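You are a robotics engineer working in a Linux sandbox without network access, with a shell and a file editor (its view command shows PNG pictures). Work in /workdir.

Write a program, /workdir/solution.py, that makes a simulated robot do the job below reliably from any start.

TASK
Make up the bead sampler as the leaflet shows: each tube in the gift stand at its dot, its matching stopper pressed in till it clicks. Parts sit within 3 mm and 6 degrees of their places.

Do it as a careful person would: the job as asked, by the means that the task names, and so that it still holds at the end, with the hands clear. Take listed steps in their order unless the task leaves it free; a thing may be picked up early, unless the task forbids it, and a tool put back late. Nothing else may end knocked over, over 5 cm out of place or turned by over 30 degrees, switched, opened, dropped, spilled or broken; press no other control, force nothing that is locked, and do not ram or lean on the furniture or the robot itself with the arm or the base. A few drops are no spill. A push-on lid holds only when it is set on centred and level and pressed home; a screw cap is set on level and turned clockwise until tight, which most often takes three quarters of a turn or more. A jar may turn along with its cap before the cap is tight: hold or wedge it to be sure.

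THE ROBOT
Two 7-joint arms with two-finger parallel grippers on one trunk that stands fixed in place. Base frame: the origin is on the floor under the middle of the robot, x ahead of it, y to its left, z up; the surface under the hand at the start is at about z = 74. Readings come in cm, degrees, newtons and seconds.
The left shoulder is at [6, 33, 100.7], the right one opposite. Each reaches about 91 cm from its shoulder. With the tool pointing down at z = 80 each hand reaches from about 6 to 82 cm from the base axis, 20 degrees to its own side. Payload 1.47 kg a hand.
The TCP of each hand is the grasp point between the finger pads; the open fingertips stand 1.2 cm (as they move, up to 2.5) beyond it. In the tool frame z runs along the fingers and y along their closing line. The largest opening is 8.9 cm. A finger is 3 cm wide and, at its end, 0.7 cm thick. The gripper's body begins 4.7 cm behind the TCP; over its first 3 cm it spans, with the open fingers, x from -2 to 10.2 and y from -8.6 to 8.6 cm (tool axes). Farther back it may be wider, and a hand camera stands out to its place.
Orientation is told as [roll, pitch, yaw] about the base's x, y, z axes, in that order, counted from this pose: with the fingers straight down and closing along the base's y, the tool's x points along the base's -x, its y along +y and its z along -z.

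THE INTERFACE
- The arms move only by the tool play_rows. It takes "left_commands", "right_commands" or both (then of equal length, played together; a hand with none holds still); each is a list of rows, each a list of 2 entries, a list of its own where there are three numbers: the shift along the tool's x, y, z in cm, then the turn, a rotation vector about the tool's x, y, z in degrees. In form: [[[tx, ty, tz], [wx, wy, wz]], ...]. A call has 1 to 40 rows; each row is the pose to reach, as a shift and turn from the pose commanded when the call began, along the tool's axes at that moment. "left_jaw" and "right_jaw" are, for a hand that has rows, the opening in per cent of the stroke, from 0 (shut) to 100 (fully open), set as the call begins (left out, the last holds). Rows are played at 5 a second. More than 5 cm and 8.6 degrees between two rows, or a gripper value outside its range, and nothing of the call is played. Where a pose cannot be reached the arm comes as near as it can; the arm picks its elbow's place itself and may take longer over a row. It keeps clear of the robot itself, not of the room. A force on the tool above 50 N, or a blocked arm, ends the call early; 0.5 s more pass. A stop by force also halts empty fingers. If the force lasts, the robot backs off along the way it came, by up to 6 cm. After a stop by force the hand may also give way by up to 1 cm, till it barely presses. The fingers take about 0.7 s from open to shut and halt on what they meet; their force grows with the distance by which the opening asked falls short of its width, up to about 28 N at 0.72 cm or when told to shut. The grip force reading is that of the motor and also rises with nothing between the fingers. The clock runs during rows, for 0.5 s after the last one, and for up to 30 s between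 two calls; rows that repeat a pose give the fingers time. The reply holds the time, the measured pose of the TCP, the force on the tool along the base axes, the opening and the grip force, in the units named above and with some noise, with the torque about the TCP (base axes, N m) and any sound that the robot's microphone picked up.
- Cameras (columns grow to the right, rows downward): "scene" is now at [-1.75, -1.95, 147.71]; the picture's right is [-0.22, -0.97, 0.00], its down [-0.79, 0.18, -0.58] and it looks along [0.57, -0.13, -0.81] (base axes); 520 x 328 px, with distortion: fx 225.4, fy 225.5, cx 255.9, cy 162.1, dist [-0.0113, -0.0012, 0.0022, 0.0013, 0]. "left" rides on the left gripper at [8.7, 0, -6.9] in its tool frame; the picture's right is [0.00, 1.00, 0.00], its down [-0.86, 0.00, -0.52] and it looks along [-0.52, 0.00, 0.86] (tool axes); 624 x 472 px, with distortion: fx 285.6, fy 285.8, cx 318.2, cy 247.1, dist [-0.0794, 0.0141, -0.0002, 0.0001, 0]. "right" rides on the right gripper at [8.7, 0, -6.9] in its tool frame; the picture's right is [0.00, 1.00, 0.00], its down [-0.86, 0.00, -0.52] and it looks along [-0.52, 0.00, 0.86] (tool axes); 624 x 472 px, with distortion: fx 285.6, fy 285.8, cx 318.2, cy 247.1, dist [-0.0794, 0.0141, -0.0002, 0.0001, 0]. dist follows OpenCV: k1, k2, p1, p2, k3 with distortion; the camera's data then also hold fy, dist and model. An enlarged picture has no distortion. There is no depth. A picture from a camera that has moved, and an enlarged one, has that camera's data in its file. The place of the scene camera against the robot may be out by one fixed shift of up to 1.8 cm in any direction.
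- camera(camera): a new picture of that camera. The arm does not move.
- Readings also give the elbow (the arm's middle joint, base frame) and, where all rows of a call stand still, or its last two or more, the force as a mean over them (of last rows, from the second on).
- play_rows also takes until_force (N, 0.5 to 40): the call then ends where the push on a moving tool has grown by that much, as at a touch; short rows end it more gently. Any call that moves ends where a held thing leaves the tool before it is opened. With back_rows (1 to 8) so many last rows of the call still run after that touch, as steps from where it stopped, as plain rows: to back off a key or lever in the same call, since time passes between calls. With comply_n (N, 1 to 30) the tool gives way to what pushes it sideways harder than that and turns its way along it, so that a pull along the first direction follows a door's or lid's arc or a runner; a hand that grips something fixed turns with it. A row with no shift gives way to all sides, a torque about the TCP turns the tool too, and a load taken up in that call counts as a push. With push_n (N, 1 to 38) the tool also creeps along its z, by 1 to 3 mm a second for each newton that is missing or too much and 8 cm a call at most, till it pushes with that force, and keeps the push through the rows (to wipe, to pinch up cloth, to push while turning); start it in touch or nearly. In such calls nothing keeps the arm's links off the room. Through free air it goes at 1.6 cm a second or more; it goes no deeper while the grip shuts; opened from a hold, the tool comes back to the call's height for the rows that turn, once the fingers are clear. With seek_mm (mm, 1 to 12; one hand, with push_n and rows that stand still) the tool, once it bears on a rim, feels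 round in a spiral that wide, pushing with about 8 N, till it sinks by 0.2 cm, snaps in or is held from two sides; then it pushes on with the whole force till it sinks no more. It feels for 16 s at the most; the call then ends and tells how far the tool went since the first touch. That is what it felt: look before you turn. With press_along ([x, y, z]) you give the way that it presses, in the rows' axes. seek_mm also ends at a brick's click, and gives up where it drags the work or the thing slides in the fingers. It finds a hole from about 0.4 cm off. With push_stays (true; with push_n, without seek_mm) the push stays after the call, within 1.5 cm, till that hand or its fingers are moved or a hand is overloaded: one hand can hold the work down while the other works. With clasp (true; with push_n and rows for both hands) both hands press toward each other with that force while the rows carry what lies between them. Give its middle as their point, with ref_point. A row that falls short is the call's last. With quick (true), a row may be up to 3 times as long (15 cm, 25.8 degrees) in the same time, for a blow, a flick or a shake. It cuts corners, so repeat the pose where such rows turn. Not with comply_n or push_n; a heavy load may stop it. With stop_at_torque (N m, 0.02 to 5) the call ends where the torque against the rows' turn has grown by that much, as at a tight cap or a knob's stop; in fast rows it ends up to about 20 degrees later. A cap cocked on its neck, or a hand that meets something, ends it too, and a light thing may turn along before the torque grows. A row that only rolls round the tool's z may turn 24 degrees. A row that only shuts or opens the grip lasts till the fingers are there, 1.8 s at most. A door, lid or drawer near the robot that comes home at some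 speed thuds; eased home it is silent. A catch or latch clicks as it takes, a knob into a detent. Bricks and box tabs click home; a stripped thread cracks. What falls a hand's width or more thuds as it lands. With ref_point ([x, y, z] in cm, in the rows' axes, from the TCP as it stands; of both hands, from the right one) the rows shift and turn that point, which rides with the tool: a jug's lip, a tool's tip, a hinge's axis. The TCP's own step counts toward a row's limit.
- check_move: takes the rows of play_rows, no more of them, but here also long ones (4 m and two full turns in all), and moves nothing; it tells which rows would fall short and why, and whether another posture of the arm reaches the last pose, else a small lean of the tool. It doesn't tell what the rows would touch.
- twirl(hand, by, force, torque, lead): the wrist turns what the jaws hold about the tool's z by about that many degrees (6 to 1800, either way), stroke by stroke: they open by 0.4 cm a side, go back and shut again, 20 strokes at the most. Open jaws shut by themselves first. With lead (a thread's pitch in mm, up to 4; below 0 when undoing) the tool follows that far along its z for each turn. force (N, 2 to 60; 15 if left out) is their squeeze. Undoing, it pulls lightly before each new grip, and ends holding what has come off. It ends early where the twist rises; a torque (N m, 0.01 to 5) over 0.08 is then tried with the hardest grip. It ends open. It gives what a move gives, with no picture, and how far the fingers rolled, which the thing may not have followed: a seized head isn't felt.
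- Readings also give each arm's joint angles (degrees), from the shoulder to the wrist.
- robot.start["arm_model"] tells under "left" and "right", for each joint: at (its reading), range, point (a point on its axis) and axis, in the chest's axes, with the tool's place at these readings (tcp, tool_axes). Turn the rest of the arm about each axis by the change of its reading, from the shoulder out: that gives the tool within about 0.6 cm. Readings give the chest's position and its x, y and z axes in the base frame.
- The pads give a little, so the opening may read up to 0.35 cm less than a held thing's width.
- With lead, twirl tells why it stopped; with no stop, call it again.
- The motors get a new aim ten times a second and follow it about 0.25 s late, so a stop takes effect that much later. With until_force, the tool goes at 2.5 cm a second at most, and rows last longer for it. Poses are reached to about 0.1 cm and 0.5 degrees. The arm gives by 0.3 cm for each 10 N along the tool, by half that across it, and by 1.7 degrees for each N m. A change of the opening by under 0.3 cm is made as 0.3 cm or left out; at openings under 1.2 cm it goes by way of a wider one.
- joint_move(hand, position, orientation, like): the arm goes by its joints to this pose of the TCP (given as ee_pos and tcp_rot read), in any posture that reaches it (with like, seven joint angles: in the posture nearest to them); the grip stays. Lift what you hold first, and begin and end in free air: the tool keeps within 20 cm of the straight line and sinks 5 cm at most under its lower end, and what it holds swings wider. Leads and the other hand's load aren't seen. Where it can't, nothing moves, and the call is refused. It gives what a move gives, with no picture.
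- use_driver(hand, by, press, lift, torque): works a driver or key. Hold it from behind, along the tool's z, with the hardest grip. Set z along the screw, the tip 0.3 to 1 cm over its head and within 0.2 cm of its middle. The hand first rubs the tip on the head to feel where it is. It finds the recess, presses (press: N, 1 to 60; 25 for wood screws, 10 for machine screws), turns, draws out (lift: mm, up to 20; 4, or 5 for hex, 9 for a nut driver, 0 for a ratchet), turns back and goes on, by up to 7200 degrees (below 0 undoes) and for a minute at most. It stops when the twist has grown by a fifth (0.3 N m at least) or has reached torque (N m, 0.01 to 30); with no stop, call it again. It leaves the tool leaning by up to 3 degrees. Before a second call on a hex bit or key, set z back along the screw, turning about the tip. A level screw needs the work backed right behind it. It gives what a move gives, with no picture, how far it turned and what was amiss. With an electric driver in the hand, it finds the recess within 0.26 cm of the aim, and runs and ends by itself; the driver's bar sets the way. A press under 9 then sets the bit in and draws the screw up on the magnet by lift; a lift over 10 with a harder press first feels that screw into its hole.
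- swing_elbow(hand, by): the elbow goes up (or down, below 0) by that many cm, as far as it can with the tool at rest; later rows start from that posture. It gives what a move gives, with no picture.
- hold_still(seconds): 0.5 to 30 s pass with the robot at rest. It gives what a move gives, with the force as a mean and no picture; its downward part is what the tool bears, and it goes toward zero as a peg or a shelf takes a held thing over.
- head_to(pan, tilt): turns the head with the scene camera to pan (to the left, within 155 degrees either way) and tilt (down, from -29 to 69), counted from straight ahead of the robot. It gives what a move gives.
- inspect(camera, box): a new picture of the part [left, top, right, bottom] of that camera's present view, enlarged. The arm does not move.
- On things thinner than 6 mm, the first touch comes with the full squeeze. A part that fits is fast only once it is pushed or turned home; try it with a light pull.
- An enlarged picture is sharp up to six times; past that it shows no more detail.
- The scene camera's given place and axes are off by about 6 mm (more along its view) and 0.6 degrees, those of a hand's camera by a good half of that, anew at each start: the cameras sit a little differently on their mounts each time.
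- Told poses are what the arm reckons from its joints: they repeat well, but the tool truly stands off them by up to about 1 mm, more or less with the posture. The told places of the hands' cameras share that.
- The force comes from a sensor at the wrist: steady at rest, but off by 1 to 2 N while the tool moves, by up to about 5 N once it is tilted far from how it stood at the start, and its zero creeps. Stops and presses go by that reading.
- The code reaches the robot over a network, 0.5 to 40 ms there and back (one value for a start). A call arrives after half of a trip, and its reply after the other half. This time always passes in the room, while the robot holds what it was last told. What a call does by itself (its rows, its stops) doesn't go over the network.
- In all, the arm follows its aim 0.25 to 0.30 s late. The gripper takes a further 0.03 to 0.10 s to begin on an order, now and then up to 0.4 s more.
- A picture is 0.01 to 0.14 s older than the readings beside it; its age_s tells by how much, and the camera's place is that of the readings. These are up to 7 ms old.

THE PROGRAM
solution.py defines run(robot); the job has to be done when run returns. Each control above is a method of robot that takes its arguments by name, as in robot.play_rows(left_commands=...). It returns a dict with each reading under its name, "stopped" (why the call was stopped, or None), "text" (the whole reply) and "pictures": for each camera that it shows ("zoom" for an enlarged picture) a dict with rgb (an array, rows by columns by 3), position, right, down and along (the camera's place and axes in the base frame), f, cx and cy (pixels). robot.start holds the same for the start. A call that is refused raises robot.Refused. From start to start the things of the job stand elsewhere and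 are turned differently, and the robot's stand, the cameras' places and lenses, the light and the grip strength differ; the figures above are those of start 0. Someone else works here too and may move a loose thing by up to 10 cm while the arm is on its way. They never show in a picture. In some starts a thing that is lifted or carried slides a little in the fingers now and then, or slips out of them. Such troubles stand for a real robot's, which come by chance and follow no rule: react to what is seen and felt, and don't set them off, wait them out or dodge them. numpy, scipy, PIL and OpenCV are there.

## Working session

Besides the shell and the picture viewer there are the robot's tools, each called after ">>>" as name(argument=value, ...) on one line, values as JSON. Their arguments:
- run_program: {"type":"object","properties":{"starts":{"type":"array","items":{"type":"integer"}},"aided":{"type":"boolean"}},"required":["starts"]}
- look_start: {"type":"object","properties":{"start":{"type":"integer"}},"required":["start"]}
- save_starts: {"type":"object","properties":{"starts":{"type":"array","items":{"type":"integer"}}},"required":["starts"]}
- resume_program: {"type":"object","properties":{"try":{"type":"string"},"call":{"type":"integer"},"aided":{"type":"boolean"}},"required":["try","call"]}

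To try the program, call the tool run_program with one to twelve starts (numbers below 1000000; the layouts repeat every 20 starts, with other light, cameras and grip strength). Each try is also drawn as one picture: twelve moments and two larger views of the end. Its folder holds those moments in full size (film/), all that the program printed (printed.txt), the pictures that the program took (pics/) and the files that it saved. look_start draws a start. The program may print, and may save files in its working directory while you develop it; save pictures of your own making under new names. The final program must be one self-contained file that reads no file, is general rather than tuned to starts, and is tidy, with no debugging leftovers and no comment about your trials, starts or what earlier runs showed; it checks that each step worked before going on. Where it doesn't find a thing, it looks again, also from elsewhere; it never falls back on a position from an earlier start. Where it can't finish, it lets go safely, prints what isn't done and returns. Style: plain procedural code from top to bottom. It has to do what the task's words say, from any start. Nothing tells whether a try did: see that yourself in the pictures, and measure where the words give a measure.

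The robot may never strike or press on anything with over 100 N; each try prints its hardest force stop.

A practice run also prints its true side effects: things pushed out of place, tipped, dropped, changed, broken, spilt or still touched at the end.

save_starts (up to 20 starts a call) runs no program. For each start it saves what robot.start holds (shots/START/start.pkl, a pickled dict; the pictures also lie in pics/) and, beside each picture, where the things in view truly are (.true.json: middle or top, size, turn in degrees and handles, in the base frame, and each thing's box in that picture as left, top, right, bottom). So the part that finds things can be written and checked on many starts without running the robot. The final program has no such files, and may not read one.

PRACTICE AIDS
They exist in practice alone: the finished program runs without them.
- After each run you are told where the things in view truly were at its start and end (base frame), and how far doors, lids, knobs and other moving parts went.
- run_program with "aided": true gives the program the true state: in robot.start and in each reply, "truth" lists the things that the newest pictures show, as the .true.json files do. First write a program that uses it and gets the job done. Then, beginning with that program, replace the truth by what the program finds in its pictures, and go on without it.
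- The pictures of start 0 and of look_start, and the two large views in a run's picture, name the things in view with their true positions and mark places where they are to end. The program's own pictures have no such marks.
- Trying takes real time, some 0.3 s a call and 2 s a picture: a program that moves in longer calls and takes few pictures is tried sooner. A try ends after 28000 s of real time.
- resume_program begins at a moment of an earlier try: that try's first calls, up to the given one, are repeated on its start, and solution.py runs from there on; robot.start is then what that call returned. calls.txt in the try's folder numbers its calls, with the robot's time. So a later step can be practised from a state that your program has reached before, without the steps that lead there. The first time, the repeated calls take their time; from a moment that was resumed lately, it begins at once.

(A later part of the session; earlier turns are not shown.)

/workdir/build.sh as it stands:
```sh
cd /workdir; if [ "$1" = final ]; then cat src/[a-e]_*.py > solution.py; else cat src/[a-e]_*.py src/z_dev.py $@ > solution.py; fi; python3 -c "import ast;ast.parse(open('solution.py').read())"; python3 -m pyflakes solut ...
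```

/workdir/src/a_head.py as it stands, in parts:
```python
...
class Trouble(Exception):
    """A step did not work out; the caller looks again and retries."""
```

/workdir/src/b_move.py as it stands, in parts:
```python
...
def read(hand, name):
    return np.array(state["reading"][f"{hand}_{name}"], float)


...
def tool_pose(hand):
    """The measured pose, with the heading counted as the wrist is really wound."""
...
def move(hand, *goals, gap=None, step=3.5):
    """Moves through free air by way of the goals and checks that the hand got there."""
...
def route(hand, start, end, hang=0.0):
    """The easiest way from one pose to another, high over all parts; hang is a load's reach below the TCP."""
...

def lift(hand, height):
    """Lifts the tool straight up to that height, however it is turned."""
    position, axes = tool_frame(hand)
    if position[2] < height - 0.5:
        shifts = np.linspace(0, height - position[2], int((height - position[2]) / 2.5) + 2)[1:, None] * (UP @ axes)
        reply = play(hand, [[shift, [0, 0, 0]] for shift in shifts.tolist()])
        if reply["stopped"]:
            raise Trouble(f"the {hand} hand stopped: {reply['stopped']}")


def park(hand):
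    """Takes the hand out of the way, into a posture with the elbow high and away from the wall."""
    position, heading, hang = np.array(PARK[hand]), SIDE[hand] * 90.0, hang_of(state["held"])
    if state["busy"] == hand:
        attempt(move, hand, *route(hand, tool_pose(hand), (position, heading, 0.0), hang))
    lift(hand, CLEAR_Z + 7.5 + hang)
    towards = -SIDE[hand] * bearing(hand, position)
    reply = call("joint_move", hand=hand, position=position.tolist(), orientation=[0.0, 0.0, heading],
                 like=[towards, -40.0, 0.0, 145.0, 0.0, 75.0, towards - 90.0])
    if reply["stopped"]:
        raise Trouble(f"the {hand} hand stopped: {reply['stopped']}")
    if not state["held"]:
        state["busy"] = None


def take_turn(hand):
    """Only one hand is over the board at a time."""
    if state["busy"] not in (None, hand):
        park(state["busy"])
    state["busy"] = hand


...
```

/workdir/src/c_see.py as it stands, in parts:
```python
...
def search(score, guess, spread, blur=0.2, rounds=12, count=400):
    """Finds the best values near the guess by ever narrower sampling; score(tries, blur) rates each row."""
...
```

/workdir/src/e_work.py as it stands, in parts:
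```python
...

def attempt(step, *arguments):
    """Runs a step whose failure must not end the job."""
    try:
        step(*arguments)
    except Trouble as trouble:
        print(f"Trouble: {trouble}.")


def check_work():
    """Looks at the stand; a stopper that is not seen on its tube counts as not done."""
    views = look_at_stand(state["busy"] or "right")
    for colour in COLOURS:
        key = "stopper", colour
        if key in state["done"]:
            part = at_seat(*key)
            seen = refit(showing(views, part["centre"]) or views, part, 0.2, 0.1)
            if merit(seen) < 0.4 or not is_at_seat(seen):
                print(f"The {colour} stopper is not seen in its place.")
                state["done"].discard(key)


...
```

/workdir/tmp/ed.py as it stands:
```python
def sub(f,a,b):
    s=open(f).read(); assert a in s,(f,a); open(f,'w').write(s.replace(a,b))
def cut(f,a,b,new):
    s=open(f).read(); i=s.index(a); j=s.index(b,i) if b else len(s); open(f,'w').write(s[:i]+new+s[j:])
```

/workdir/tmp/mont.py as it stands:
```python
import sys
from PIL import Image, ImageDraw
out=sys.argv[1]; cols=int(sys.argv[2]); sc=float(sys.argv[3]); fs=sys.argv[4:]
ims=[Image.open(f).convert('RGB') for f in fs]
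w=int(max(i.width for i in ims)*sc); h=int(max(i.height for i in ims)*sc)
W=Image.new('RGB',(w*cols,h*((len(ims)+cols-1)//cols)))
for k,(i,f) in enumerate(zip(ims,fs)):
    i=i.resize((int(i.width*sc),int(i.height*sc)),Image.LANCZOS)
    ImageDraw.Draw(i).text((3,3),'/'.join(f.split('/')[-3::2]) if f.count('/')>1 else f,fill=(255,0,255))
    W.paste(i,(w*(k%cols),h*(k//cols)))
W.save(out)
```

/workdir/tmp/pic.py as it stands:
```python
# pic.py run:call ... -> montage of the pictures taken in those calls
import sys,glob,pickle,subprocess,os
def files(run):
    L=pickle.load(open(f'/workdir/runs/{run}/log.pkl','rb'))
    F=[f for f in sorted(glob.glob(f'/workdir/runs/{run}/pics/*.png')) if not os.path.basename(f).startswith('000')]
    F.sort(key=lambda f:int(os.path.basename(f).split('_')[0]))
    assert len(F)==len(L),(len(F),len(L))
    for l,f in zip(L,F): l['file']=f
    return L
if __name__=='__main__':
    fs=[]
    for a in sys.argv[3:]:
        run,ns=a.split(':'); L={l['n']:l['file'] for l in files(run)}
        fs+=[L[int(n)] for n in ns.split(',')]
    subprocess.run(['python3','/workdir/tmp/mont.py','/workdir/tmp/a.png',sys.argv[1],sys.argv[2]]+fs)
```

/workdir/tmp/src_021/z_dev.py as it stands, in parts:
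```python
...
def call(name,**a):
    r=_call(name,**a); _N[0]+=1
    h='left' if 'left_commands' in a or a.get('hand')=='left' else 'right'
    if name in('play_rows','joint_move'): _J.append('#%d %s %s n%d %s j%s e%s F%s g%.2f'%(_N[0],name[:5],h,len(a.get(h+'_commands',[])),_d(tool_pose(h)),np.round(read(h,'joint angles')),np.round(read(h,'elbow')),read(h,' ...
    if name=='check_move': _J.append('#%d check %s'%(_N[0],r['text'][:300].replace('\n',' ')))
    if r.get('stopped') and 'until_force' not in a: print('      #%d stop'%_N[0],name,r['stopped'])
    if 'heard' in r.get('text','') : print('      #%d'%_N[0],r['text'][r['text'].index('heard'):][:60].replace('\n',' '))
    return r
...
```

View /workdir/runs/026_start123/film.png

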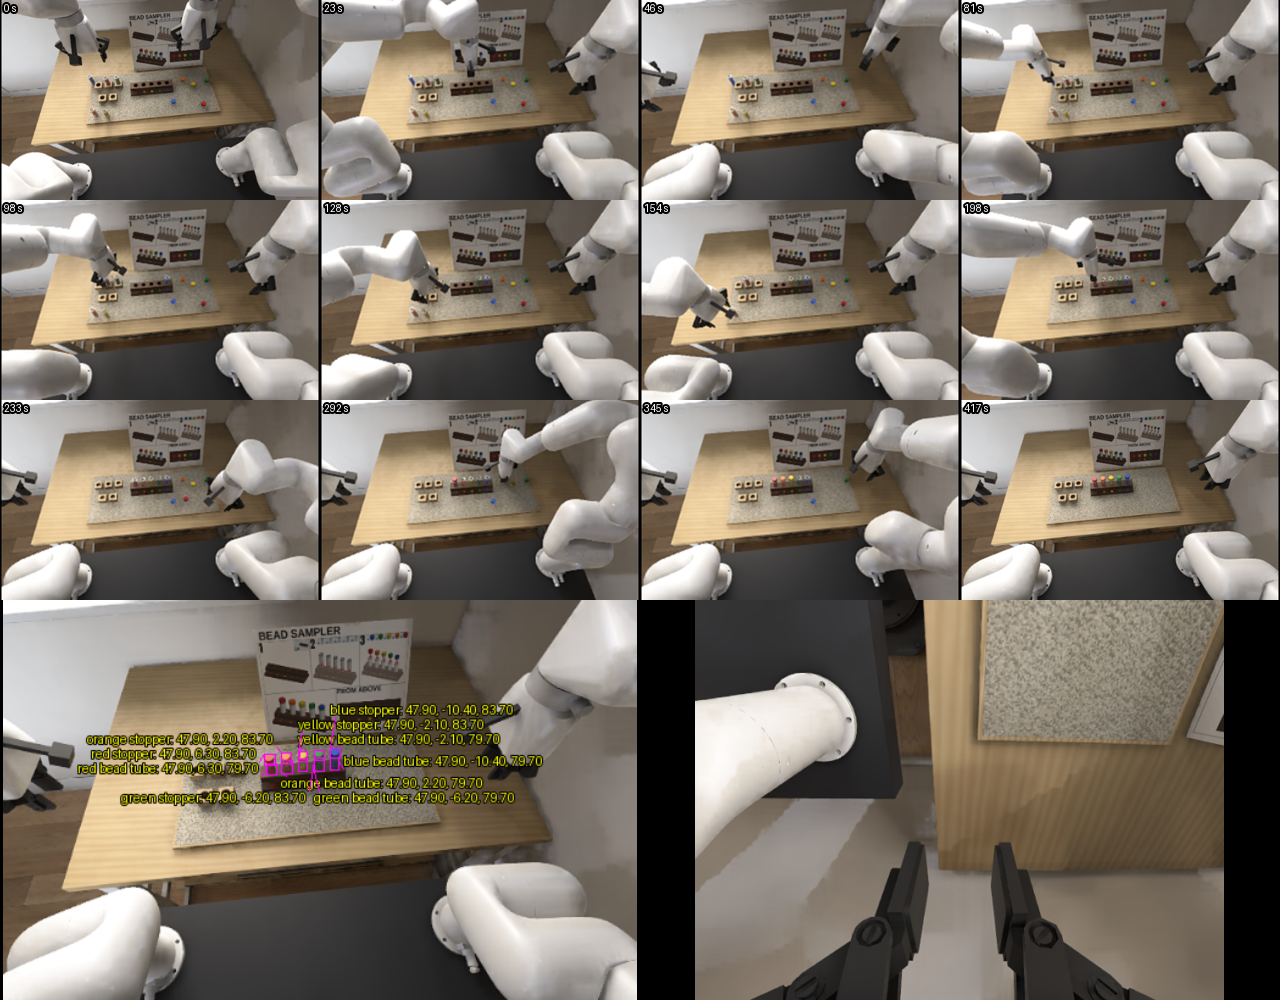

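```bash
cd /workdir && cat > tmp/j3.py <<'E'
import re,sys,numpy as np
for f in sys.argv[1:]:
  for h in ('left','right'):
    out=[]
    for l in open(f+'/joints.txt'):
        m=re.search(r'#(\d+) (\w+) (\w+) .* j\[(.*?)\] e\[(.*?)\]',l)
        if m and m[3]==h: out.append((int(m[1]),m[2][0],np.array(m[4].split(),float),np.array(m[5].split(),float)))
    print(f[-3:],h,' '.join('%s%.0f'%('J' if o[1]=='j' else '',o[2][2]) for k,o in enumerate(out) if k%4==0 or o[1]=='j'))
E
python3 tmp/j3.py runs/026_*; grep 'right' runs/026_start123/joints.txt | grep -v check | awk 'NR>8' | sed -n '1,200p' | awk '{n=substr($1,2)+0} n>140 && n<262' | awk 'NR%2==0' | cut -c1-125
```

```text
120 left J-2 20 18 J-2 14 15 14 19 20 19 22 23 21 16 24 22 20 24 22 J-2
120 right J-1 -10 7 J-1 -6 13 13 13 13 3 18 18 17 10 20 20 20 15 10 21 20 21 21 22 21 21 8 J-1
121 left J-2 9 14 J-2 6 14 13 11 16 15 15 18 16 10 18 17 13 18 17 J-2
121 right J-1 -4 9 J-1 4 14 14 14 16 12 17 17 17 18 16 19 19 20 16 22 21 21 24 28 27 27 28 J-1
122 left J-2 11 16 J-1 4 13 12 10 15 13 8 16 15 5 16 15 11 16 16 J-2
122 right J-1 -1 12 J-1 4 14 14 14 14 3 18 18 18 20 15 22 21 21 24 16 23 23 24 28 29 29 29 41 J-1
123 left J-2 24 140 J-2 5 22 20 14 23 21 12 24 22 9 26 24 14 22 21 J-2
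123 right J-1 8 19 J-1 10 -0 J-1 1 17 27 33 33 35 33 40 39 39 40 50 47 47 37 42 56 55 68 106 66 64 93 J-1
124 left J-2 15 16 J-2 7 8 7 13 16 15 17 19 18 17 20 19 17 21 19 J-2
124 right J-1 -6 10 J-1 -4 12 11 11 12 9 17 16 16 15 12 20 20 20 13 6 J-1 -4 -1 J-0 -4 -7 5 5 5 7 9 9 9 18 J-1
125 left J-2 25 141 J-2 14 24 22 20 25 23 25 27 25 17 27 J-2 38 28 28 J-2 43 40 24 25 18 25 23 J-2
125 right J-1 -0 11 J-1 -3 23 23 23 18 19 34 33 34 24 40 39 39 33 43 43 41 41 28 37 47 47 47 J-1
#143 play_ right n5 ([ 34.42 -27.65  90.05], -90.40, -0.00) j[  0. -32.  10. 158.   7.  55. -84.] e[ -5. -32. 128.] F[-0.3  0
#145 joint right n0 ([ 27.97 -35.03 104.  ], -89.80, 0.10) j[ -4. -53.  -1. 146.  -0.  87. -95.] e[-14. -32. 123.] F[ 0.1  0.
#148 play_ right n7 ([ 28.21 -28.87  90.95], -59.80, -0.20) j[   9.  -51.    2.  166.    1.   64. -111.] e[-13. -36. 123.] F[
#152 play_ right n7 ([ 29.08 -32.65 100.  ], -29.90, 0.20) j[  13.  -52.   -9.  151.   -7.   80. -141.] e[-13. -38. 123.] F[ 
#156 play_ right n12 ([ 42.36 -14.47  90.94], -59.80, -0.10) j[  5.  -8.  22. 136.   4.  52. -96.] e[  6. -31. 130.] F[ 0.3  
#161 play_ right n9 ([ 38.1  -19.3   84.65], -90.20, -0.30) j[ -2. -13.  26. 151.   8.  41. -73.] e[  4. -31. 130.] F[ 0.1  0
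#164 play_ right n11 ([ 38.13 -19.21  78.56], -89.70, -0.30) j[ -4.  -1.  27. 153.   0.  28. -67.] e[ 10. -31. 130.] F[ 0.2 -
#167 play_ right n14 ([48.13  5.84 89.89], -90.20, -0.40) j[ 14.  27.  35.  97. -18.  61. -36.] e[ 22. -26. 125.] F[0.3 0.  0
#170 play_ right n2 ([48.12  6.39 87.23], -90.20, 0.10) j[ 15.  30.  34.  98. -19.  58. -34.] e[ 23. -26. 124.] F[ 0.3 -0.3 -
#172 play_ right n8 ([48.17  6.66 85.88], -90.20, 0.20) j[ 15.  31.  33.  98. -20.  56. -34.] e[ 24. -25. 124.] F[-1.1 -1.5 2
#174 play_ right n2 ([48.09  6.41 85.88], -90.10, 0.10) j[ 15.  31.  33.  99. -20.  56. -34.] e[ 23. -25. 124.] F[1.3 1.4 8.7
#176 play_ right n2 ([48.1   6.41 85.89], -90.20, -0.20) j[ 15.  31.  33.  98. -20.  57. -34.] e[ 24. -25. 124.] F[1.1 1.2 2.
#178 play_ right n4 ([48.15  6.45 85.91], -90.21, -0.40) j[ 15.  32.  33.  98. -20.  58. -34.] e[ 24. -25. 123.] F[0.2 0.1 0.
#181 play_ right n10 ([ 55.17 -15.34  90.96], -59.70, -0.10) j[-12.  16.  34. 110. -11.  58. -93.] e[ 19. -33. 128.] F[ 0.1  
#186 play_ right n8 ([ 51.01 -19.95  84.59], -89.90, -0.00) j[-16.  11.  33. 127.  -9.  44. -67.] e[ 16. -33. 129.] F[-0.2 -0
#189 play_ right n11 ([ 50.95 -19.89  78.54], -89.90, 0.10) j[-16.  20.  32. 128. -18.  36. -61.] e[ 20. -34. 127.] F[-0.2 -0
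#192 play_ right n13 ([47.99  1.76 89.74], -90.10, 0.10) j[  4.  23.  41. 105. -17.  58. -38.] e[ 21. -29. 126.] F[ 0.  -0.1 
#195 play_ right n2 ([48.04  2.28 87.31], -90.10, 0.50) j[  5.  26.  40. 106. -19.  55. -37.] e[ 22. -28. 125.] F[-0.2 -0.3 -
#197 play_ right n8 ([48.12  2.47 86.02], -89.61, 0.90) j[  5.  27.  39. 107. -21.  52. -37.] e[ 22. -28. 125.] F[-1.5 -0.7 2
#199 play_ right n2 ([47.95  2.2  86.  ], -89.61, 0.80) j[  5.  26.  39. 108. -20.  52. -37.] e[ 22. -28. 125.] F[1.4 1.1 7.7
#201 play_ right n2 ([47.98  2.27 86.01], -89.70, 0.40) j[  5.  27.  39. 107. -20.  53. -37.] e[ 22. -28. 125.] F[0.7 0.  2.1
#203 play_ right n3 ([47.97  2.31 91.94], -89.60, 0.30) j[  4.  22.  41. 103. -16.  61. -39.] e[ 20. -28. 126.] F[ 0.  -0.2 -
#207 play_ right n7 ([ 40.77 -26.24  90.94], -60.20, 0.10) j[ -22.  -21.   32.  145.   14.   54. -120.] e[  1. -28. 130.] F[ 
#212 play_ right n2 ([ 46.98 -24.92  83.58], -89.90, 0.20) j[-29.   3.  40. 138.  -3.  39. -77.] e[ 12. -33. 130.] F[0.1 0.  
#215 play_ right n4 ([ 47.02 -24.95  78.51], -89.90, -0.30) j[-26.  12.  36. 139. -14.  32. -68.] e[ 17. -35. 128.] F[-0.4  0
#218 play_ right n3 ([48.   -1.93 87.75], -90.10, -0.10) j[ -8.  23.  48. 112. -21.  55. -39.] e[ 21. -31. 126.] F[-0.1  0.2 
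#220 play_ right n9 ([48.03 -1.95 86.02], -90.10, 0.30) j[ -7.  24.  47. 113. -22.  52. -38.] e[ 22. -31. 126.] F[0.1 0.2 0.4
#222 play_ right n2 ([48.   -1.98 85.84], -90.10, 0.50) j[ -7.  24.  47. 114. -22.  51. -38.] e[ 21. -31. 126.] F[ 1.4  1.4 1
#224 play_ right n2 ([48.01 -2.   85.85], -90.10, 0.10) j[ -7.  24.  47. 113. -22.  52. -38.] e[ 22. -31. 126.] F[0.6 0.2 4. 
#226 play_ right n4 ([47.9  -2.02 85.83], -90.00, 0.00) j[ -7.  24.  47. 113. -22.  53. -38.] e[ 22. -31. 126.] F[-0.3 -0.2 -
#229 play_ right n11 ([ 53.3  -28.83  90.99], -60.00, -0.20) j[ -37.    6.   43.  121.   -5.   54. -111.] e[ 14. -34. 129.] F
#234 play_ right n9 ([ 49.1  -33.38  84.61], -89.90, 0.10) j[-45.   5.  45. 135.  -5.  42. -87.] e[ 13. -35. 130.] F[ 0.   0.
#237 play_ right n11 ([ 49.12 -33.46  78.56], -90.30, -0.40) j[-43.  16.  42. 136. -20.  34. -76.] e[ 17. -38. 128.] F[ 0.2  
#240 play_ right n14 ([47.85 -6.74 90.  ], -89.80, -0.10) j[-24.  17.  60. 117. -18.  56. -45.] e[ 18. -33. 128.] F[-0.1 -0.2
#243 play_ right n2 ([48.05 -6.18 87.27], -90.30, -0.60) j[-20.  21.  57. 117. -23.  53. -41.] e[ 20. -34. 127.] F[ 0.   0.1 
#245 play_ right n8 ([48.17 -5.99 85.91], -90.30, -0.30) j[-19.  23.  55. 118. -24.  52. -40.] e[ 21. -33. 127.] F[-2.4 -1.3 
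#247 play_ right n2 ([47.95 -6.24 85.92], -90.30, -0.30) j[-19.  22.  55. 118. -24.  51. -40.] e[ 20. -34. 127.] F[2.  0.8 5.
#249 play_ right n2 ([47.98 -6.22 85.91], -90.30, -0.50) j[-19.  23.  55. 118. -24.  52. -40.] e[ 21. -33. 127.] F[ 1.6  0.3 
#251 play_ right n3 ([47.89 -6.22 91.93], -90.10, -0.50) j[-23.  15.  60. 115. -16.  59. -46.] e[ 17. -33. 128.] F[-0.1  0.2 
#255 play_ right n7 ([ 31.26 -13.7   91.03], -59.90, 0.30) j[ -13.  -38.   47.  150.   31.   62. -109.] e[ -8. -26. 126.] F[ 
#260 play_ right n2 ([ 37.36 -12.37  83.64], -90.00, 0.00) j[-41. -18.  75. 146.  27.  42. -77.] e[  3. -24. 129.] F[ 0.2  0.
```

```bash
cd /workdir && python3 tmp/mkres.py 026_start123 251 'h="right"
def show(t): print(t,read(h,"ee_pos"),read(h,"joint angles"),read(h,"elbow"),state["reading"]["time"])
show("start")
for k in range(2):
    try: r=call("swing_elbow",hand=h,by=10); print(r["text"][:200].split("time")[0])
    except Trouble as t: print(t)
    show("swung")
for p in ((31.26,-13.7,91),(37.4,-12.4,88),(48,-10.9,90),(41.6,-1.45,99),(42.2,-7.5,99),(28,-35,104)):
    move(h,(np.array(p,float),-60.,0.)); show("moved")
    try: r=call("swing_elbow",hand=h,by=10); print(r["text"][:200].split("time")[0])
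    except Trouble as t: print(t)
    show("swung")'
```

```text
state of 241 right green 8
```

>>> resume_program(try="026_start123", call=251)

```text
start 123: the program ran to its end; ended at 390 s after 14 calls; force stops 0; side effects: none; picture: runs/027_start123/film.png
truly, at the start (base frame, cm): red bead tube middle [51.5, 21.5, 79.2], turned -90.0 degrees; orange bead tube middle [33.8, 26.8, 78.9], turned 175.0 degrees; yellow bead tube middle [32.5, 21.0, 78.9], turned 11.0 degrees; green bead tube middle [51.5, 16.0, 79.2], turned -90.0 degrees; blue bead tube middle [53.8, 30.3, 78.9], turned -100.0 degrees; red stopper middle [34.4, -27.7, 76.2], turned 0.0 degrees; orange stopper middle [51.0, -20.0, 76.2], turned -90.0 degrees; yellow stopper middle [47.0, -25.0, 76.2], turned -90.0 degrees; green stopper middle [49.1, -33.5, 76.2], turned -80.0 degrees; blue stopper middle [37.4, -12.5, 76.2], turned 79.0 degrees; walnut gift stand middle [47.5, -2.0, 77.0], turned -90.0 degrees; cream project board middle [45.0, -2.0, 75.8], turned -90.0 degrees; leaflet middle [71.8, -13.5, 87.3], turned -89.0 degrees
truly, at the end (base frame, cm): red bead tube middle [47.9, 6.3, 79.7], turned -101.0 degrees; orange bead tube middle [47.9, 2.2, 79.7], turned 175.0 degrees; yellow bead tube middle [47.9, -2.1, 79.7], turned 11.0 degrees; green bead tube middle [47.9, -6.2, 79.7], turned -90.0 degrees; blue bead tube middle [48.1, -10.3, 79.7], turned -100.0 degrees; red stopper middle [47.9, 6.3, 83.7], turned 3.0 degrees; orange stopper middle [47.9, 2.2, 83.7], turned -89.0 degrees; yellow stopper middle [47.9, -2.1, 83.7], turned -90.0 degrees; green stopper middle [47.9, -6.2, 83.7], turned -80.0 degrees; blue stopper middle [37.4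, -12.5, 76.2], turned 79.0 degrees
```

```bash
cd /workdir && grep -v '^ *$' runs/027_start123/printed.txt | cut -c1-200
```

```text
start [47.89 -6.25 91.94] [-23.4  15.3  60.1 114.8 -16.1  58.6 -45.5] [ 17.21 -32.9  128.29] 372.8
swung [47.92 -6.27 91.93] [ -8.2  11.   43.1 115.1  -9.3  57.4 -50.4] [ 15.69 -30.8  128.73] 373.9
swung [47.9  -6.25 91.94] [ -8.3  10.9  43.2 115.1  -9.4  57.4 -50.4] [ 15.69 -30.8  128.73] 374.7
moved [ 31.31 -13.66  90.95] [  2.3 -31.   33.7 151.   19.9  57.1 -99.1] [ -5.41 -30.5  128.1 ] 376.7
swung [ 31.33 -13.69  90.99] [ 10.5 -28.7  25.8 151.3  14.7  55.8 -94.8] [ -4.2  -32.59 128.69] 377.7
moved [ 37.33 -12.4   87.96] [  5.5 -12.2  27.6 144.    7.8  47.1 -92.7] [  4.09 -30.69 130.31] 378.8
swung [ 37.44 -12.41  87.96] [  5.4 -12.1  27.6 143.9   7.7  47.  -92.7] [  4.19 -30.71 130.29] 379.7
moved [ 47.96 -10.83  90.02] [  2.7   6.2  25.9 121.7  -3.7  53.1 -89.7] [ 13.71 -30.29 129.3 ] 381.2
swung [ 47.93 -10.82  90.04] [  2.7   6.1  25.9 121.8  -3.7  53.1 -89.7] [ 13.71 -30.29 129.3 ] 382.1
moved [41.59 -1.44 99.04] [  9.5   0.1  32.1 113.   -0.2  66.7 -78.2] [  9.98 -29.51 130.01] 384.0
swung [41.6  -1.45 98.99] [  9.5   0.2  32.1 113.   -0.2  66.6 -78.2] [  9.98 -29.51 130.01] 384.9
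moved [42.13 -7.53 98.98] [  6.4  -7.1  27.6 120.1   3.5  66.  -87.5] [  6.69 -30.51 130.4 ] 386.0
swung [42.13 -7.49 98.97] [  6.4  -7.   27.6 120.    3.5  66.  -87.5] [  6.79 -30.49 130.3 ] 386.9
moved [ 27.99 -35.05 104.09] [  -1.8  -52.5   -2.2  145.2   -1.7   87.4 -123.1] [-14.11 -32.6  122.73] 389.4
swung [ 28.02 -35.03 104.11] [  -1.8  -52.4   -2.1  145.2   -1.7   87.4 -123. ] [-13.99 -32.61 122.72] 390.3
cpu 1 mem 97
```

```bash
cd /workdir && grep left runs/026_start123/joints.txt | head -14 | cut -c1-125; for r in runs/02[016]_*; do grep -h 'play_' $r/joints.txt | awk -v r=$r -F'[][]' '{split($4,j," "); split($6,e," "); h=($0~/left/)?"L":"R"; a=j[3]<0?-j[3]:j[3]; if(a>m[h]){m[h]=a}; y=e[2]<0?-e[2]:e[2]; if(y>Y[h])Y[h]=y} END{print r,"L",m["L"],Y["L"],"R",m["R"],Y["R"]}'; done
```

```text
#1 joint left n0 ([ 29.94  42.04 103.99], 90.10, 0.20) j[ -18.  -45.   -2.  142.   -1.   83. -109.] e[-10.  28. 125.] F[0.2 0
#4 play_ left n15 ([ 35.59   2.46 100.89], 15.10, 0.00) j[  14.  -11.   30.  120.    6.   70. -124.] e[  4.  31. 130.] F[-0.2
#6 play_ left n9 ([ 33.83  20.08 101.02], 29.90, 0.20) j[   7.  -35.   14.  140.    9.   74. -134.] e[ -7.  33. 128.] F[ 0.1 
#8 play_ left n10 ([ 41.04  15.05 100.93], 75.00, -0.20) j[ -5. -18.  28. 126.   9.  71. -86.] e[  1.  30. 130.] F[ 0.2  0.  
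#10 play_ left n11 ([ 41.    27.63 101.01], 135.20, 0.00) j[-20. -27.  24. 133.  11.  72. -46.] e[ -2.  28. 129.] F[ 0.2 -0.3
#12 play_ left n12 ([46.76 -1.94 93.97], 169.80, 0.00) j[ -4.  21.  52. 103. -18.  64.  43.] e[ 20.  30. 127.] F[ 0.3 -0.2 -0
#14 play_ left n14 ([46.73 -1.92 94.06], 90.10, 0.10) j[-15.  28.  66. 103. -28.  67. -30.] e[ 22.  32. 126.] F[ 0.3 -0.1  0.
#16 play_ left n14 ([46.75 -1.91 94.01], 10.20, -0.20) j[ -21.   40.   79.  101.  -42.   75. -102.] e[ 26.  35. 122.] F[ 0.3 
#18 play_ left n17 ([ 30.19  42.12 103.96], 89.80, 0.40) j[-126.   70.  140.  137.  -38.  104.  -63.] e[ -7.  56. 114.] F[ 0.
#19 joint left n0 ([ 30.    42.05 104.  ], 89.90, 0.10) j[ -18.  -45.   -2.  142.   -1.   83. -109.] e[-10.  28. 125.] F[ 0.1
#36 play_ left n10 ([47.74 31.45 90.96], 60.10, 0.20) j[  -4.   -6.    6.  133.    1.   53. -118.] e[  8.  33. 130.] F[0.1 0.
#38 play_ left n7 ([58.08 25.45 90.96], 60.00, 0.00) j[  -0.   14.    9.  110.   -3.   57. -110.] e[ 18.  32. 128.] F[ 0.  -0
#41 play_ left n8 ([53.78 30.33 88.68], 89.90, 0.00) j[ -2.   7.   5. 122.  -1.  50. -86.] e[ 15.  33. 129.] F[0.4 0.  0.1] g
#43 play_ left n2 ([53.65 30.22 87.52], 89.80, 0.00) j[ -2.   8.   5. 123.  -1.  49. -86.] e[ 15.  33. 129.] F[0.1 0.4 0. ] g
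runs/020_start104 L 45. 34. R 42. 38
runs/020_start105 L 141. 57. R 48. 38
runs/020_start106 L 32. 33. R 32. 38
runs/020_start111 L 44. 35. R 49. 34
runs/020_start114 L 48. 33. R 50. 35
runs/021_start112 L 142. 57. R 44. 37
runs/021_start113 L 48. 34. R 40. 38
runs/021_start115 L 47. 34. R 103. 49
runs/021_start116 L 142. 54. R 27. 37
runs/021_start117 L 35. 35. R 34. 41
runs/021_start118 L 56. 34. R 62. 36
runs/026_start120 L 53. 33. R 28. 37
runs/026_start121 L 47. 33. R 43. 34
runs/026_start122 L 49. 34. R 46. 35
runs/026_start123 L 140. 56. R 143. 55
runs/026_start124 L 49. 33. R 31. 38
runs/026_start125 L 141. 56. R 48. 38
```

```bash
cd /workdir && PYTHONPATH=tmp python3 - <<'E'
from ed import *
sub('src/b_move.py','''def lift(hand, height):''','''def go_to(hand, goal, gap=None, hang=0.0):
    """Goes there by the easiest way; an elbow that has crept outward is raised first."""
    if abs(read(hand, "joint angles")[2]) > 35:
        attempt(call, "swing_elbow", hand=hand, by=15)
    move(hand, *route(hand, tool_pose(hand), goal, hang), gap=gap)


def lift(hand, height):''')
sub('src/b_move.py','''attempt(move, hand, *route(hand, tool_pose(hand), (position, heading, 0.0), hang))''','''attempt(go_to, hand, (position, heading, 0.0), hang=hang)''')
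sub('src/b_move.py','''    take_turn(hand)
    move(hand, *route(hand, tool_pose(hand), goal, hang), gap=gap)''','''    take_turn(hand)
    go_to(hand, goal, gap, hang)''')
cut('src/e_work.py','def attempt(step','def check_work','')
sub('src/a_head.py','''    """A step did not work out; the caller looks again and retries."""
''','''    """A step did not work out; the caller looks again and retries."""


def attempt(step, *arguments, **options):
    """Runs a step whose failure must not end the job."""
    try:
        step(*arguments, **options)
    except Trouble as trouble:
        print(f"Trouble: {trouble}.")
''')
sub('src/z_dev.py',"if name in('play_rows','joint_move')","if name in('play_rows','joint_move','swing_elbow')")
E
sh build.sh; cat > tmp/sum.sh <<'E'
cd /workdir; for d in runs/$1_*; do echo "== $d rim:$(grep -c 'lower True.* [23]\.[0-9 ]*\] F' $d/printed.txt) $(grep -h 'play_' $d/joints.txt | awk -F'[][]' '{split($4,j," "); split($6,e," "); h=($0~/left/)?"L":"R"; a=j[3]<0?-j[3]:j[3]; if(a>m[h]){m[h]=a}; y=e[2]<0?-e[2]:e[2]; if(y>Y[h])Y[h]=y} END{print "j3/elbow L",m["L"],Y["L"],"R",m["R"],Y["R"]}') refuted:$(grep check $d/joints.txt | grep -vc 'every row')"; grep -v '^ *$' $d/printed.txt | grep -v '^ \|^cpu\|is made up' | sed 's/; the commanded.*//; s/the \(left\|right\) hand stopped: stopped in //' | cut -c1-150 | uniq -c | head -12; done
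E
```

```text
(no output)
```

>>> run_program(starts=[143,145,132,136,127,129])

```text
start 143: the program ran to its end; ended at 437 s after 292 calls; force stops 0; side effects: none; picture: runs/028_start143/film.png
truly, at the start (base frame, cm): red bead tube middle [51.5, 21.5, 79.2], turned -90.0 degrees; orange bead tube middle [33.8, 26.8, 78.9], turned 175.0 degrees; yellow bead tube middle [32.5, 21.0, 78.9], turned 11.0 degrees; green bead tube middle [51.5, 16.0, 79.2], turned -90.0 degrees; blue bead tube middle [53.8, 30.2, 78.9], turned -100.0 degrees; red stopper middle [34.4, -27.7, 76.2], turned 0.0 degrees; orange stopper middle [51.0, -20.0, 76.2], turned -90.0 degrees; yellow stopper middle [47.0, -25.0, 76.2], turned -90.0 degrees; green stopper middle [49.1, -33.5, 76.2], turned -80.0 degrees; blue stopper middle [37.4, -12.5, 76.2], turned 79.0 degrees; leaflet middle [71.8, -13.5, 87.3], turned -89.0 degrees; walnut gift stand middle [47.5, -2.0, 77.0], turned -90.0 degrees; cream project board middle [45.0, -2.0, 75.8], turned -90.0 degrees
truly, at the end (base frame, cm): red bead tube middle [47.9, 6.3, 79.7], turned -91.0 degrees; orange bead tube middle [47.9, 2.1, 79.7], turned 176.0 degrees; yellow bead tube middle [47.9, -2.0, 79.7], turned 11.0 degrees; green bead tube middle [47.9, -6.3, 79.7], turned -91.0 degrees; blue bead tube middle [47.9, -10.5, 79.7], turned -100.0 degrees; red stopper middle [47.9, 6.3, 83.7], turned -1.0 degrees; orange stopper middle [47.9, 2.1, 83.7], turned -90.0 degrees; yellow stopper middle [47.9, -2.0, 83.7], turned -90.0 degrees; green stopper middle [47.9, -6.3, 83.7], turned -87.0 degrees; blue stopper middle [47.9, -10.5, 83.7], turned 80.0 degrees

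start 145: the program ran to its end; ended at 1265 s after 451 calls; force stops 0; side effects: none; picture: runs/028_start145/film.png
truly, at the start (base frame, cm): red bead tube middle [51.5, 16.5, 79.2], turned -90.0 degrees; orange bead tube middle [35.2, 21.6, 78.9], turned 57.0 degrees; yellow bead tube middle [37.9, 8.6, 78.9], turned -81.0 degrees; green bead tube middle [51.5, 11.0, 79.2], turned -90.0 degrees; blue bead tube middle [51.5, 22.0, 79.2], turned -90.0 degrees; red stopper middle [34.6, -36.1, 76.2], turned 162.0 degrees; orange stopper middle [48.3, -24.2, 76.2], turned 35.0 degrees; yellow stopper middle [46.0, -29.8, 76.2], turned 149.0 degrees; green stopper middle [54.2, -31.8, 76.2], turned 44.0 degrees; blue stopper middle [44.1, -25.4, 76.2], turned -90.0 degrees; walnut gift stand middle [47.5, -7.0, 77.0], turned -90.0 degrees; cream project board middle [45.0, -7.0, 75.8], turned -90.0 degrees; leaflet middle [74.5, -14.5, 87.3], turned -82.0 degrees
truly, at the end (base frame, cm): red bead tube middle [48.0, 1.4, 79.7], turned -88.0 degrees; orange bead tube middle [48.0, -2.7, 79.7], turned 55.0 degrees; yellow bead tube middle [47.9, -7.0, 79.7], turned -81.0 degrees; green bead tube middle [48.0, -11.2, 79.7], turned -90.0 degrees; blue bead tube middle [48.0, -15.4, 79.7], turned -90.0 degrees; red stopper middle [48.0, 1.4, 83.7], turned 165.0 degrees; orange stopper middle [48.1, -19.8, 76.4], turned -3.0 degrees; yellow stopper middle [47.9, -7.0, 83.7], turned 150.0 degrees; green stopper middle [48.0, -11.2, 83.7], turned 45.0 degrees; blue stopper middle [48.0, -15.4, 83.7], turned -90.0 degrees; walnut gift stand middle [47.5, -7.0, 77.0], turned -90.0 degrees; cream project board middle [45.0, -7.0, 75.8],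 turned -90.0 degrees

start 132: the program ran to its end; ended at 388 s after 267 calls; force stops 0; side effects: none; picture: runs/028_start132/film.png
truly, at the start (base frame, cm): red bead tube middle [51.5, 16.5, 79.2], turned -90.0 degrees; orange bead tube middle [42.6, 24.9, 78.9], turned -111.0 degrees; yellow bead tube middle [33.2, 13.0, 78.9], turned -120.0 degrees; green bead tube middle [51.5, 11.0, 79.2], turned -90.0 degrees; blue bead tube middle [51.1, 26.1, 78.9], turned -87.0 degrees; red stopper middle [36.6, -35.3, 76.2], turned 123.0 degrees; orange stopper middle [51.0, -25.0, 76.2], turned -90.0 degrees; yellow stopper middle [47.0, -30.0, 76.2], turned -90.0 degrees; green stopper middle [54.1, -36.0, 76.2], turned -157.0 degrees; blue stopper middle [33.7, -27.8, 76.2], turned -54.0 degrees; walnut gift stand middle [47.5, -7.0, 77.0], turned -90.0 degrees; cream project board middle [45.0, -7.0, 75.8], turned -90.0 degrees; leaflet middle [74.6, -17.8, 87.3], turned -92.0 degrees
truly, at the end (base frame, cm): red bead tube middle [47.9, 1.4, 79.7], turned -90.0 degrees; orange bead tube middle [48.0, -2.8, 79.7], turned -110.0 degrees; yellow bead tube middle [47.9, -7.0, 79.7], turned -122.0 degrees; green bead tube middle [48.0, -11.2, 79.7], turned -89.0 degrees; blue bead tube middle [48.0, -15.4, 79.7], turned -87.0 degrees; red stopper middle [47.9, 1.4, 83.7], turned 123.0 degrees; orange stopper middle [48.0, -2.8, 83.7], turned -90.0 degrees; yellow stopper middle [47.9, -7.0, 83.7], turned -90.0 degrees; green stopper middle [48.0, -11.2, 83.7], turned -157.0 degrees; blue stopper middle [48.0, -15.4, 83.7], turned -54.0 degrees; walnut gift stand middle [47.5, -7.0, 77.0], turned -90.0 degrees; cream project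 board middle [45.0, -7.0, 75.8], turned -90.0 degrees

start 136: the program ran to its end; ended at 419 s after 266 calls; force stops 0; side effects: none; picture: runs/028_start136/film.png
truly, at the start (base frame, cm): red bead tube middle [56.5, 11.5, 79.2], turned -90.0 degrees; orange bead tube middle [49.7, 20.3, 78.9], turned 53.0 degrees; yellow bead tube middle [39.2, 10.7, 78.9], turned -157.0 degrees; green bead tube middle [56.5, 6.0, 79.2], turned -90.0 degrees; blue bead tube middle [55.2, 23.2, 77.7], turned -76.0 degrees; red stopper middle [45.9, -37.3, 76.2], turned 127.0 degrees; orange stopper middle [56.2, -27.9, 76.2], turned -130.0 degrees; yellow stopper middle [50.9, -33.4, 76.2], turned 51.0 degrees; green stopper middle [57.0, -40.0, 76.2], turned -90.0 degrees; blue stopper middle [42.2, -19.9, 76.2], turned 12.0 degrees; walnut gift stand middle [52.5, -12.0, 77.0], turned -90.0 degrees; cream project board middle [50.0, -12.0, 75.8], turned -90.0 degrees
truly, at the end (base frame, cm): red bead tube middle [52.9, -3.8, 79.7], turned -91.0 degrees; orange bead tube middle [52.9, -7.9, 79.7], turned 51.0 degrees; yellow bead tube middle [52.9, -12.2, 79.7], turned -158.0 degrees; green bead tube middle [52.9, -16.4, 79.7], turned -90.0 degrees; blue bead tube middle [52.9, -20.6, 79.7], turned -47.0 degrees; red stopper middle [52.9, -3.8, 83.7], turned 127.0 degrees; orange stopper middle [52.9, -7.9, 83.7], turned -131.0 degrees; yellow stopper middle [52.9, -12.2, 83.7], turned 50.0 degrees; green stopper middle [52.9, -16.4, 83.7], turned -90.0 degrees; blue stopper middle [52.9, -20.6, 83.7], turned 12.0 degrees; walnut gift stand middle [52.4, -12.1, 77.0], turned -90.0 degrees; cream project board middle [50.0, -12.0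, 75.8], turned -90.0 degrees

start 127: the program ran to its end; ended at 430 s after 272 calls; force stops 0; side effects: none; picture: runs/028_start127/film.png
truly, at the start (base frame, cm): red bead tube middle [71.5, 11.5, 79.2], turned -90.0 degrees; orange bead tube middle [58.2, 18.8, 78.9], turned 6.0 degrees; yellow bead tube middle [60.1, 5.1, 78.9], turned -71.0 degrees; green bead tube middle [74.7, 7.7, 78.9], turned 166.0 degrees; blue bead tube middle [69.8, 23.3, 77.7], turned 110.0 degrees; red stopper middle [56.4, -37.3, 76.2], turned 35.0 degrees; orange stopper middle [73.4, -30.0, 76.2], turned -94.0 degrees; yellow stopper middle [66.5, -32.3, 76.2], turned 84.0 degrees; green stopper middle [74.5, -43.9, 76.2], turned 116.0 degrees; blue stopper middle [58.8, -27.0, 76.2], turned -170.0 degrees
truly, at the end (base frame, cm): red bead tube middle [67.9, -3.6, 79.7], turned -105.0 degrees; orange bead tube middle [67.9, -7.8, 79.7], turned 20.0 degrees; yellow bead tube middle [67.9, -12.0, 79.7], turned -72.0 degrees; green bead tube middle [67.9, -16.2, 79.7], turned 150.0 degrees; blue bead tube middle [67.9, -20.5, 79.7], turned 125.0 degrees; red stopper middle [67.9, -3.6, 83.7], turned 20.0 degrees; orange stopper middle [67.9, -7.8, 83.7], turned -95.0 degrees; yellow stopper middle [67.9, -12.0, 83.7], turned 82.0 degrees; green stopper middle [67.9, -16.2, 83.7], turned 101.0 degrees; blue stopper middle [67.9, -20.5, 83.7], turned -170.0 degrees

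start 129: the program ran to its end; ended at 442 s after 287 calls; force stops 0; side effects: none; picture: runs/028_start129/film.png
truly, at the start (base frame, cm): red bead tube middle [51.5, 21.5, 79.2], turned -90.0 degrees; orange bead tube middle [39.4, 29.9, 78.9], turned -127.0 degrees; yellow bead tube middle [37.5, 19.3, 78.9], turned 26.0 degrees; green bead tube middle [51.5, 16.0, 79.2], turned -90.0 degrees; blue bead tube middle [51.6, 37.2, 75.1], turned -179.0 degrees; red stopper middle [45.0, -30.1, 76.2], turned -45.0 degrees; orange stopper middle [48.8, -19.6, 76.2], turned -180.0 degrees; yellow stopper middle [47.0, -25.0, 76.2], turned -90.0 degrees; green stopper middle [51.0, -26.9, 76.2], turned -5.0 degrees; blue stopper middle [42.4, -23.3, 76.2], turned 75.0 degrees; walnut gift stand middle [47.5, -2.0, 77.0], turned -90.0 degrees; cream project board middle [45.0, -2.0, 75.8], turned -90.0 degrees
truly, at the end (base frame, cm): red bead tube middle [48.0, 6.4, 79.7], turned -90.0 degrees; orange bead tube middle [47.9, 2.2, 79.7], turned -127.0 degrees; yellow bead tube middle [47.9, -2.0, 79.7], turned 25.0 degrees; green bead tube middle [47.9, -6.2, 79.7], turned -91.0 degrees; blue bead tube middle [51.6, 37.2, 75.1], turned -179.0 degrees; red stopper middle [48.0, 6.4, 83.7], turned -45.0 degrees; orange stopper middle [47.9, 2.2, 83.7], turned -180.0 degrees; yellow stopper middle [47.9, -2.0, 83.7], turned -135.0 degrees; green stopper middle [47.9, -6.2, 83.7], turned -5.0 degrees; blue stopper middle [42.4, -23.3, 76.2], turned 75.0 degrees
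```

```bash
cd /workdir && sh tmp/sum.sh 028
```

```text
== runs/028_start127 rim:0 j3/elbow L 35. 36. R 31. 43 refuted:0
== runs/028_start129 rim:1 j3/elbow L 46. 42. R 54. 36 refuted:0
     10 The blue tube: the left hand fell short of its pose.
      1 The blue tube: row 13 (left hand): the arm was blocked (arm near the robot's body)
      9 The blue tube: the left hand fell short of its pose.
      1 Not done: blue tube, blue stopper.
== runs/028_start132 rim:0 j3/elbow L 46. 36. R 41. 37 refuted:0
== runs/028_start136 rim:0 j3/elbow L 44. 33. R 27. 37 refuted:0
== runs/028_start143 rim:0 j3/elbow L 49. 39. R 50. 36 refuted:0
      1 The green stopper: it is not between the fingers.
== runs/028_start145 rim:0 j3/elbow L 55. 36. R 42. 36 refuted:0
      1 The orange stopper: row 8 (right hand): the held thing left the tool
     29 The orange stopper: no hand has a clear way to it.
      1 Not done: orange stopper.
```

```bash
cd /workdir && grep -v '^ *$' runs/028_start129/printed.txt | sed -n '6,32p' | cut -c1-520 | grep -v search_views; grep -A14 -m1 '^#4[0-9] check' runs/028_start129/joints.txt | cut -c1-150;  grep -A8 -m1 'left the tool; the commanded pose is now the measured one\.' runs/028_start145/printed.txt | cut -c1-200
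```

```text
      #40 MOVE ([ 30.    42.03 104.01], 90.20, 0.10) [ -18.4  -44.7   -1.6  141.8   -1.1   83.  -109.1] -> ['([ 30.    42.03 104.01], 90.20, 0.10)', '([ 2.5  32.97 91.  ], 90.00, 0.00)', '([ 2.5  32.97 91.  ], 90.00, 0.00)'] got ([18.91 38.38 98.69], 90.20, 0.10) [ 0.   0.1 90.2] [ -19.2  -76.    -1.9  161.4   -1.8   94.6 -109.6] [-19.69  24.31 112.9 ] 
The blue tube: the left hand fell short of its pose.
      #43 MOVE ([ 30.    42.03 104.03], 89.80, 0.00) [ -17.5  -44.8   -2.1  141.7   -1.5   83.1 -109.1] -> ['([ 30.    42.03 104.03], 89.80, 0.00)', '([ 2.5  32.97 91.  ], 90.00, 0.00)', '([ 2.5  32.97 91.  ], 90.00, 0.00)'] got ([18.9  38.26 98.72], 90.20, 0.00) [-0.1  0.  90.2] [ -18.4  -76.1   -2.1  161.3   -2.    94.7 -108.9] [-19.91  24.61 112.81] 
The blue tube: the left hand fell short of its pose.
      #46 MOVE ([ 30.02  42.04 104.  ], 89.70, 0.10) [ -17.5  -44.5   -2.2  141.6   -1.5   83.1 -109.1] -> ['([ 30.02  42.04 104.  ], 89.70, 0.10)', '([ 2.5  32.97 91.  ], 90.00, 0.00)', '([ 2.5  32.97 91.  ], 90.00, 0.00)'] got ([18.88 38.26 98.67], 90.20, 0.10) [-0.3  0.1 90.2] [ -19.1  -76.5   -1.9  161.5   -1.7   94.7 -109.5] [-19.8  24.3 112.6] 
The blue tube: the left hand fell short of its pose.
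      #49 MOVE ([ 30.04  41.96 104.02], 89.70, -0.30) [ -18.   -44.8   -1.5  141.8   -1.3   82.9 -109.2] -> ['([ 30.04  41.96 104.02], 89.70, -0.30)', '([ 2.5  32.97 91.  ], 90.00, 0.00)', '([ 2.5  32.97 91.  ], 90.00, 0.00)'] got ([18.9  38.31 98.78], 90.20, 0.20) [-0.1  0.2 90.2] [ -19.1  -76.    -2.   161.2   -1.7   94.8 -109.5] [-19.71  24.32 112.9 ] 
The blue tube: the left hand fell short of its pose.
      #52 MOVE ([ 29.99  42.02 104.03], 89.80, -0.20) [ -17.5  -44.6   -2.   141.6   -1.6   83.2 -108.9] -> ['([ 29.99  42.02 104.03], 89.80, -0.20)', '([ 2.5  32.97 91.  ], 90.00, 0.00)', '([ 2.5  32.97 91.  ], 90.00, 0.00)'] got ([18.89 38.26 98.69], 90.20, -0.20) [-0.3 -0.2 90.2] [ -19.1  -76.5   -1.6  161.5   -1.6   94.6 -109.4] [-19.8   24.2  112.63] 
The blue tube: the left hand fell short of its pose.
      #55 MOVE ([ 29.97  42.   103.96], 89.70, -0.20) [ -17.6  -45.    -1.9  142.    -1.5   82.8 -109.1] -> ['([ 29.97  42.   103.96], 89.70, -0.20)', '([ 2.5  32.97 91.  ], 90.00, 0.00)', '([ 2.5  32.97 91.  ], 90.00, 0.00)'] got ([18.91 38.24 98.82], 90.20, 0.10) [-0.1  0.1 90.2] [ -18.7  -76.1   -2.   161.2   -1.7   94.9 -109.1] [-19.8   24.39 112.79] 
The blue tube: the left hand fell short of its pose.
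      #58 MOVE ([ 30.01  41.99 103.94], 89.80, -0.20) [ -17.9  -44.6   -1.6  141.8   -1.4   83.  -109.1] -> ['([ 30.01  41.99 103.94], 89.80, -0.20)', '([ 2.5  32.97 91.  ], 90.00, 0.00)', '([ 2.5  32.97 91.  ], 90.00, 0.00)'] got ([18.92 38.3  98.71], 90.20, 0.10) [-0.2  0.1 90.2] [ -18.8  -76.2   -2.1  161.4   -1.8   94.7 -109.2] [-19.82  24.41 112.81] 
The blue tube: the left hand fell short of its pose.
      #61 MOVE ([ 30.03  41.96 104.02], 89.80, -0.20) [ -17.8  -45.1   -1.8  142.    -1.4   82.7 -109.1] -> ['([ 30.03  41.96 104.02], 89.80, -0.20)', '([ 2.5  32.97 91.  ], 90.00, 0.00)', '([ 2.5  32.97 91.  ], 90.00, 0.00)'] got ([18.87 38.32 98.78], 90.30, 0.20) [ 0.3  0.2 90.3] [ -18.7  -75.6   -2.1  161.    -1.9   94.9 -109.1] [-19.7  24.5 113.1] 
The blue tube: the left hand fell short of its pose.
      #64 MOVE ([ 30.    41.97 104.01], 89.80, 0.10) [ -17.2  -45.    -2.4  141.9   -1.5   82.9 -108.8] -> ['([ 30.    41.97 104.01], 89.80, 0.10)', '([ 2.5  32.97 91.  ], 90.00, 0.00)', '([ 2.5  32.97 91.  ], 90.00, 0.00)'] got ([18.83 38.33 98.78], 89.80, 0.20) [ 0.3  0.2 89.8] [ -19.   -75.7   -2.   161.1   -1.8   94.9 -109.8] [-19.7   24.32 112.99] 
The orange stopper: the right hand stopped: stopped in row 8 (right hand): the held thing left the tool; the commanded pose is now the measured one.
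  #179 284s look_into None [2.1]
  #185 294s search_views orange stopper [51.62 16.5  77.47] ax[-0. -0. -1.] o0.75 t0.63 m0.75 [2.5]
  #191 305s look_into orange stopper [51.61 16.68 76.62] ax[-0.16 -0.22  0.96] o0.76 t0.67 m0.79 [2.4]
  #191 305s plan_to_seat None [0.8]
The orange stopper: no hand has a clear way to it.
  #197 320s look_into orange stopper [51.52 16.5  76.73] ax[-0.09 -0.09  0.99] o0.80 t0.58 m0.79 [2.3]
  #197 320s plan_to_seat None [0.7]
The orange stopper: no hand has a clear way to it.
```

```bash
cd /workdir && grep 'search_views\|calibrate\|find_workplace' runs/028_start129/printed.txt | cut -c1-170 | head -13; PYTHONPATH=$PYTHONPATH:tmp python3 - <<'E'
from pic import files
for r,a,b in (('028_start145',170,192),('028_start129',0,40)): print([(l['n'],l['hand'][0]) for l in files(r) if a<=l['n']<=b])
E
```

```text
  #3 4s find_workplace (array([45.5 , -1.26,  0.27]), array([68.46, -4.11,  6.98])) [0.2]
  #19 30s calibrate (array([0.04, 0.06, 0.37, 0.02, 0.41, 0.19]), array([47.68, -1.88, -0.24])) [0.8]
  #36 60s calibrate (array([-0.42,  0.08, -0.45, -0.18, -0.09, -0.15]), array([47.58, -1.94,  0.29])) [0.7]
  #36 60s search_views red stopper [ 45.03 -30.    76.22] ax[0. 0. 1.] o0.87 t0.91 m1.11 [0.7]
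  #36 60s search_views orange stopper [ 48.76 -19.47  76.16] ax[0. 0. 1.] o0.88 t0.95 m1.15 [0.6]
  #36 60s search_views yellow stopper [ 46.99 -24.88  76.23] ax[0. 0. 1.] o0.92 t0.96 m1.22 [0.6]
  #36 60s search_views green stopper [ 51.   -26.8   76.33] ax[0. 0. 1.] o0.77 t0.80 m0.88 [0.6]
  #36 60s search_views blue stopper [ 42.37 -23.19  76.2 ] ax[0. 0. 1.] o0.91 t0.94 m1.18 [0.5]
  #36 60s search_views red tube [51.61 21.39 79.33] ax[0. 0. 1.] o0.64 t0.46 m0.90 [0.6]
  #36 60s search_views orange tube [39.53 29.95 79.09] ax[0. 0. 1.] o0.67 t0.27 m0.74 [0.6]
  #36 60s search_views yellow tube [37.6  19.44 79.  ] ax[0. 0. 1.] o0.79 t0.22 m0.84 [0.6]
  #36 60s search_views green tube [51.47 15.97 79.46] ax[0. 0. 1.] o0.80 t0.34 m1.06 [0.6]
  #36 60s search_views blue tube [ 8.5  34.97 75.08] ax[-0.73 -0.68  0.04] o0.74 t0.37 m0.98 [6.4]
[(171, 'r'), (177, 'r'), (179, 'r'), (181, 'r'), (183, 'r'), (185, 'r'), (189, 'l'), (191, 'l')]
[(3, 's'), (5, 'l'), (7, 'l'), (9, 'l'), (11, 'l'), (13, 'l'), (16, 'l'), (19, 'l'), (23, 'r'), (25, 'r'), (27, 'r'), (29, 'r'), (31, 'r'), (33, 'r'), (36, 'r')]
```

```bash
cd /workdir && python3 tmp/pic.py 3 0.85 028_start145:181,183,185,189,191 028_start129:7,9,11,3
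```

```text
(no output)
```

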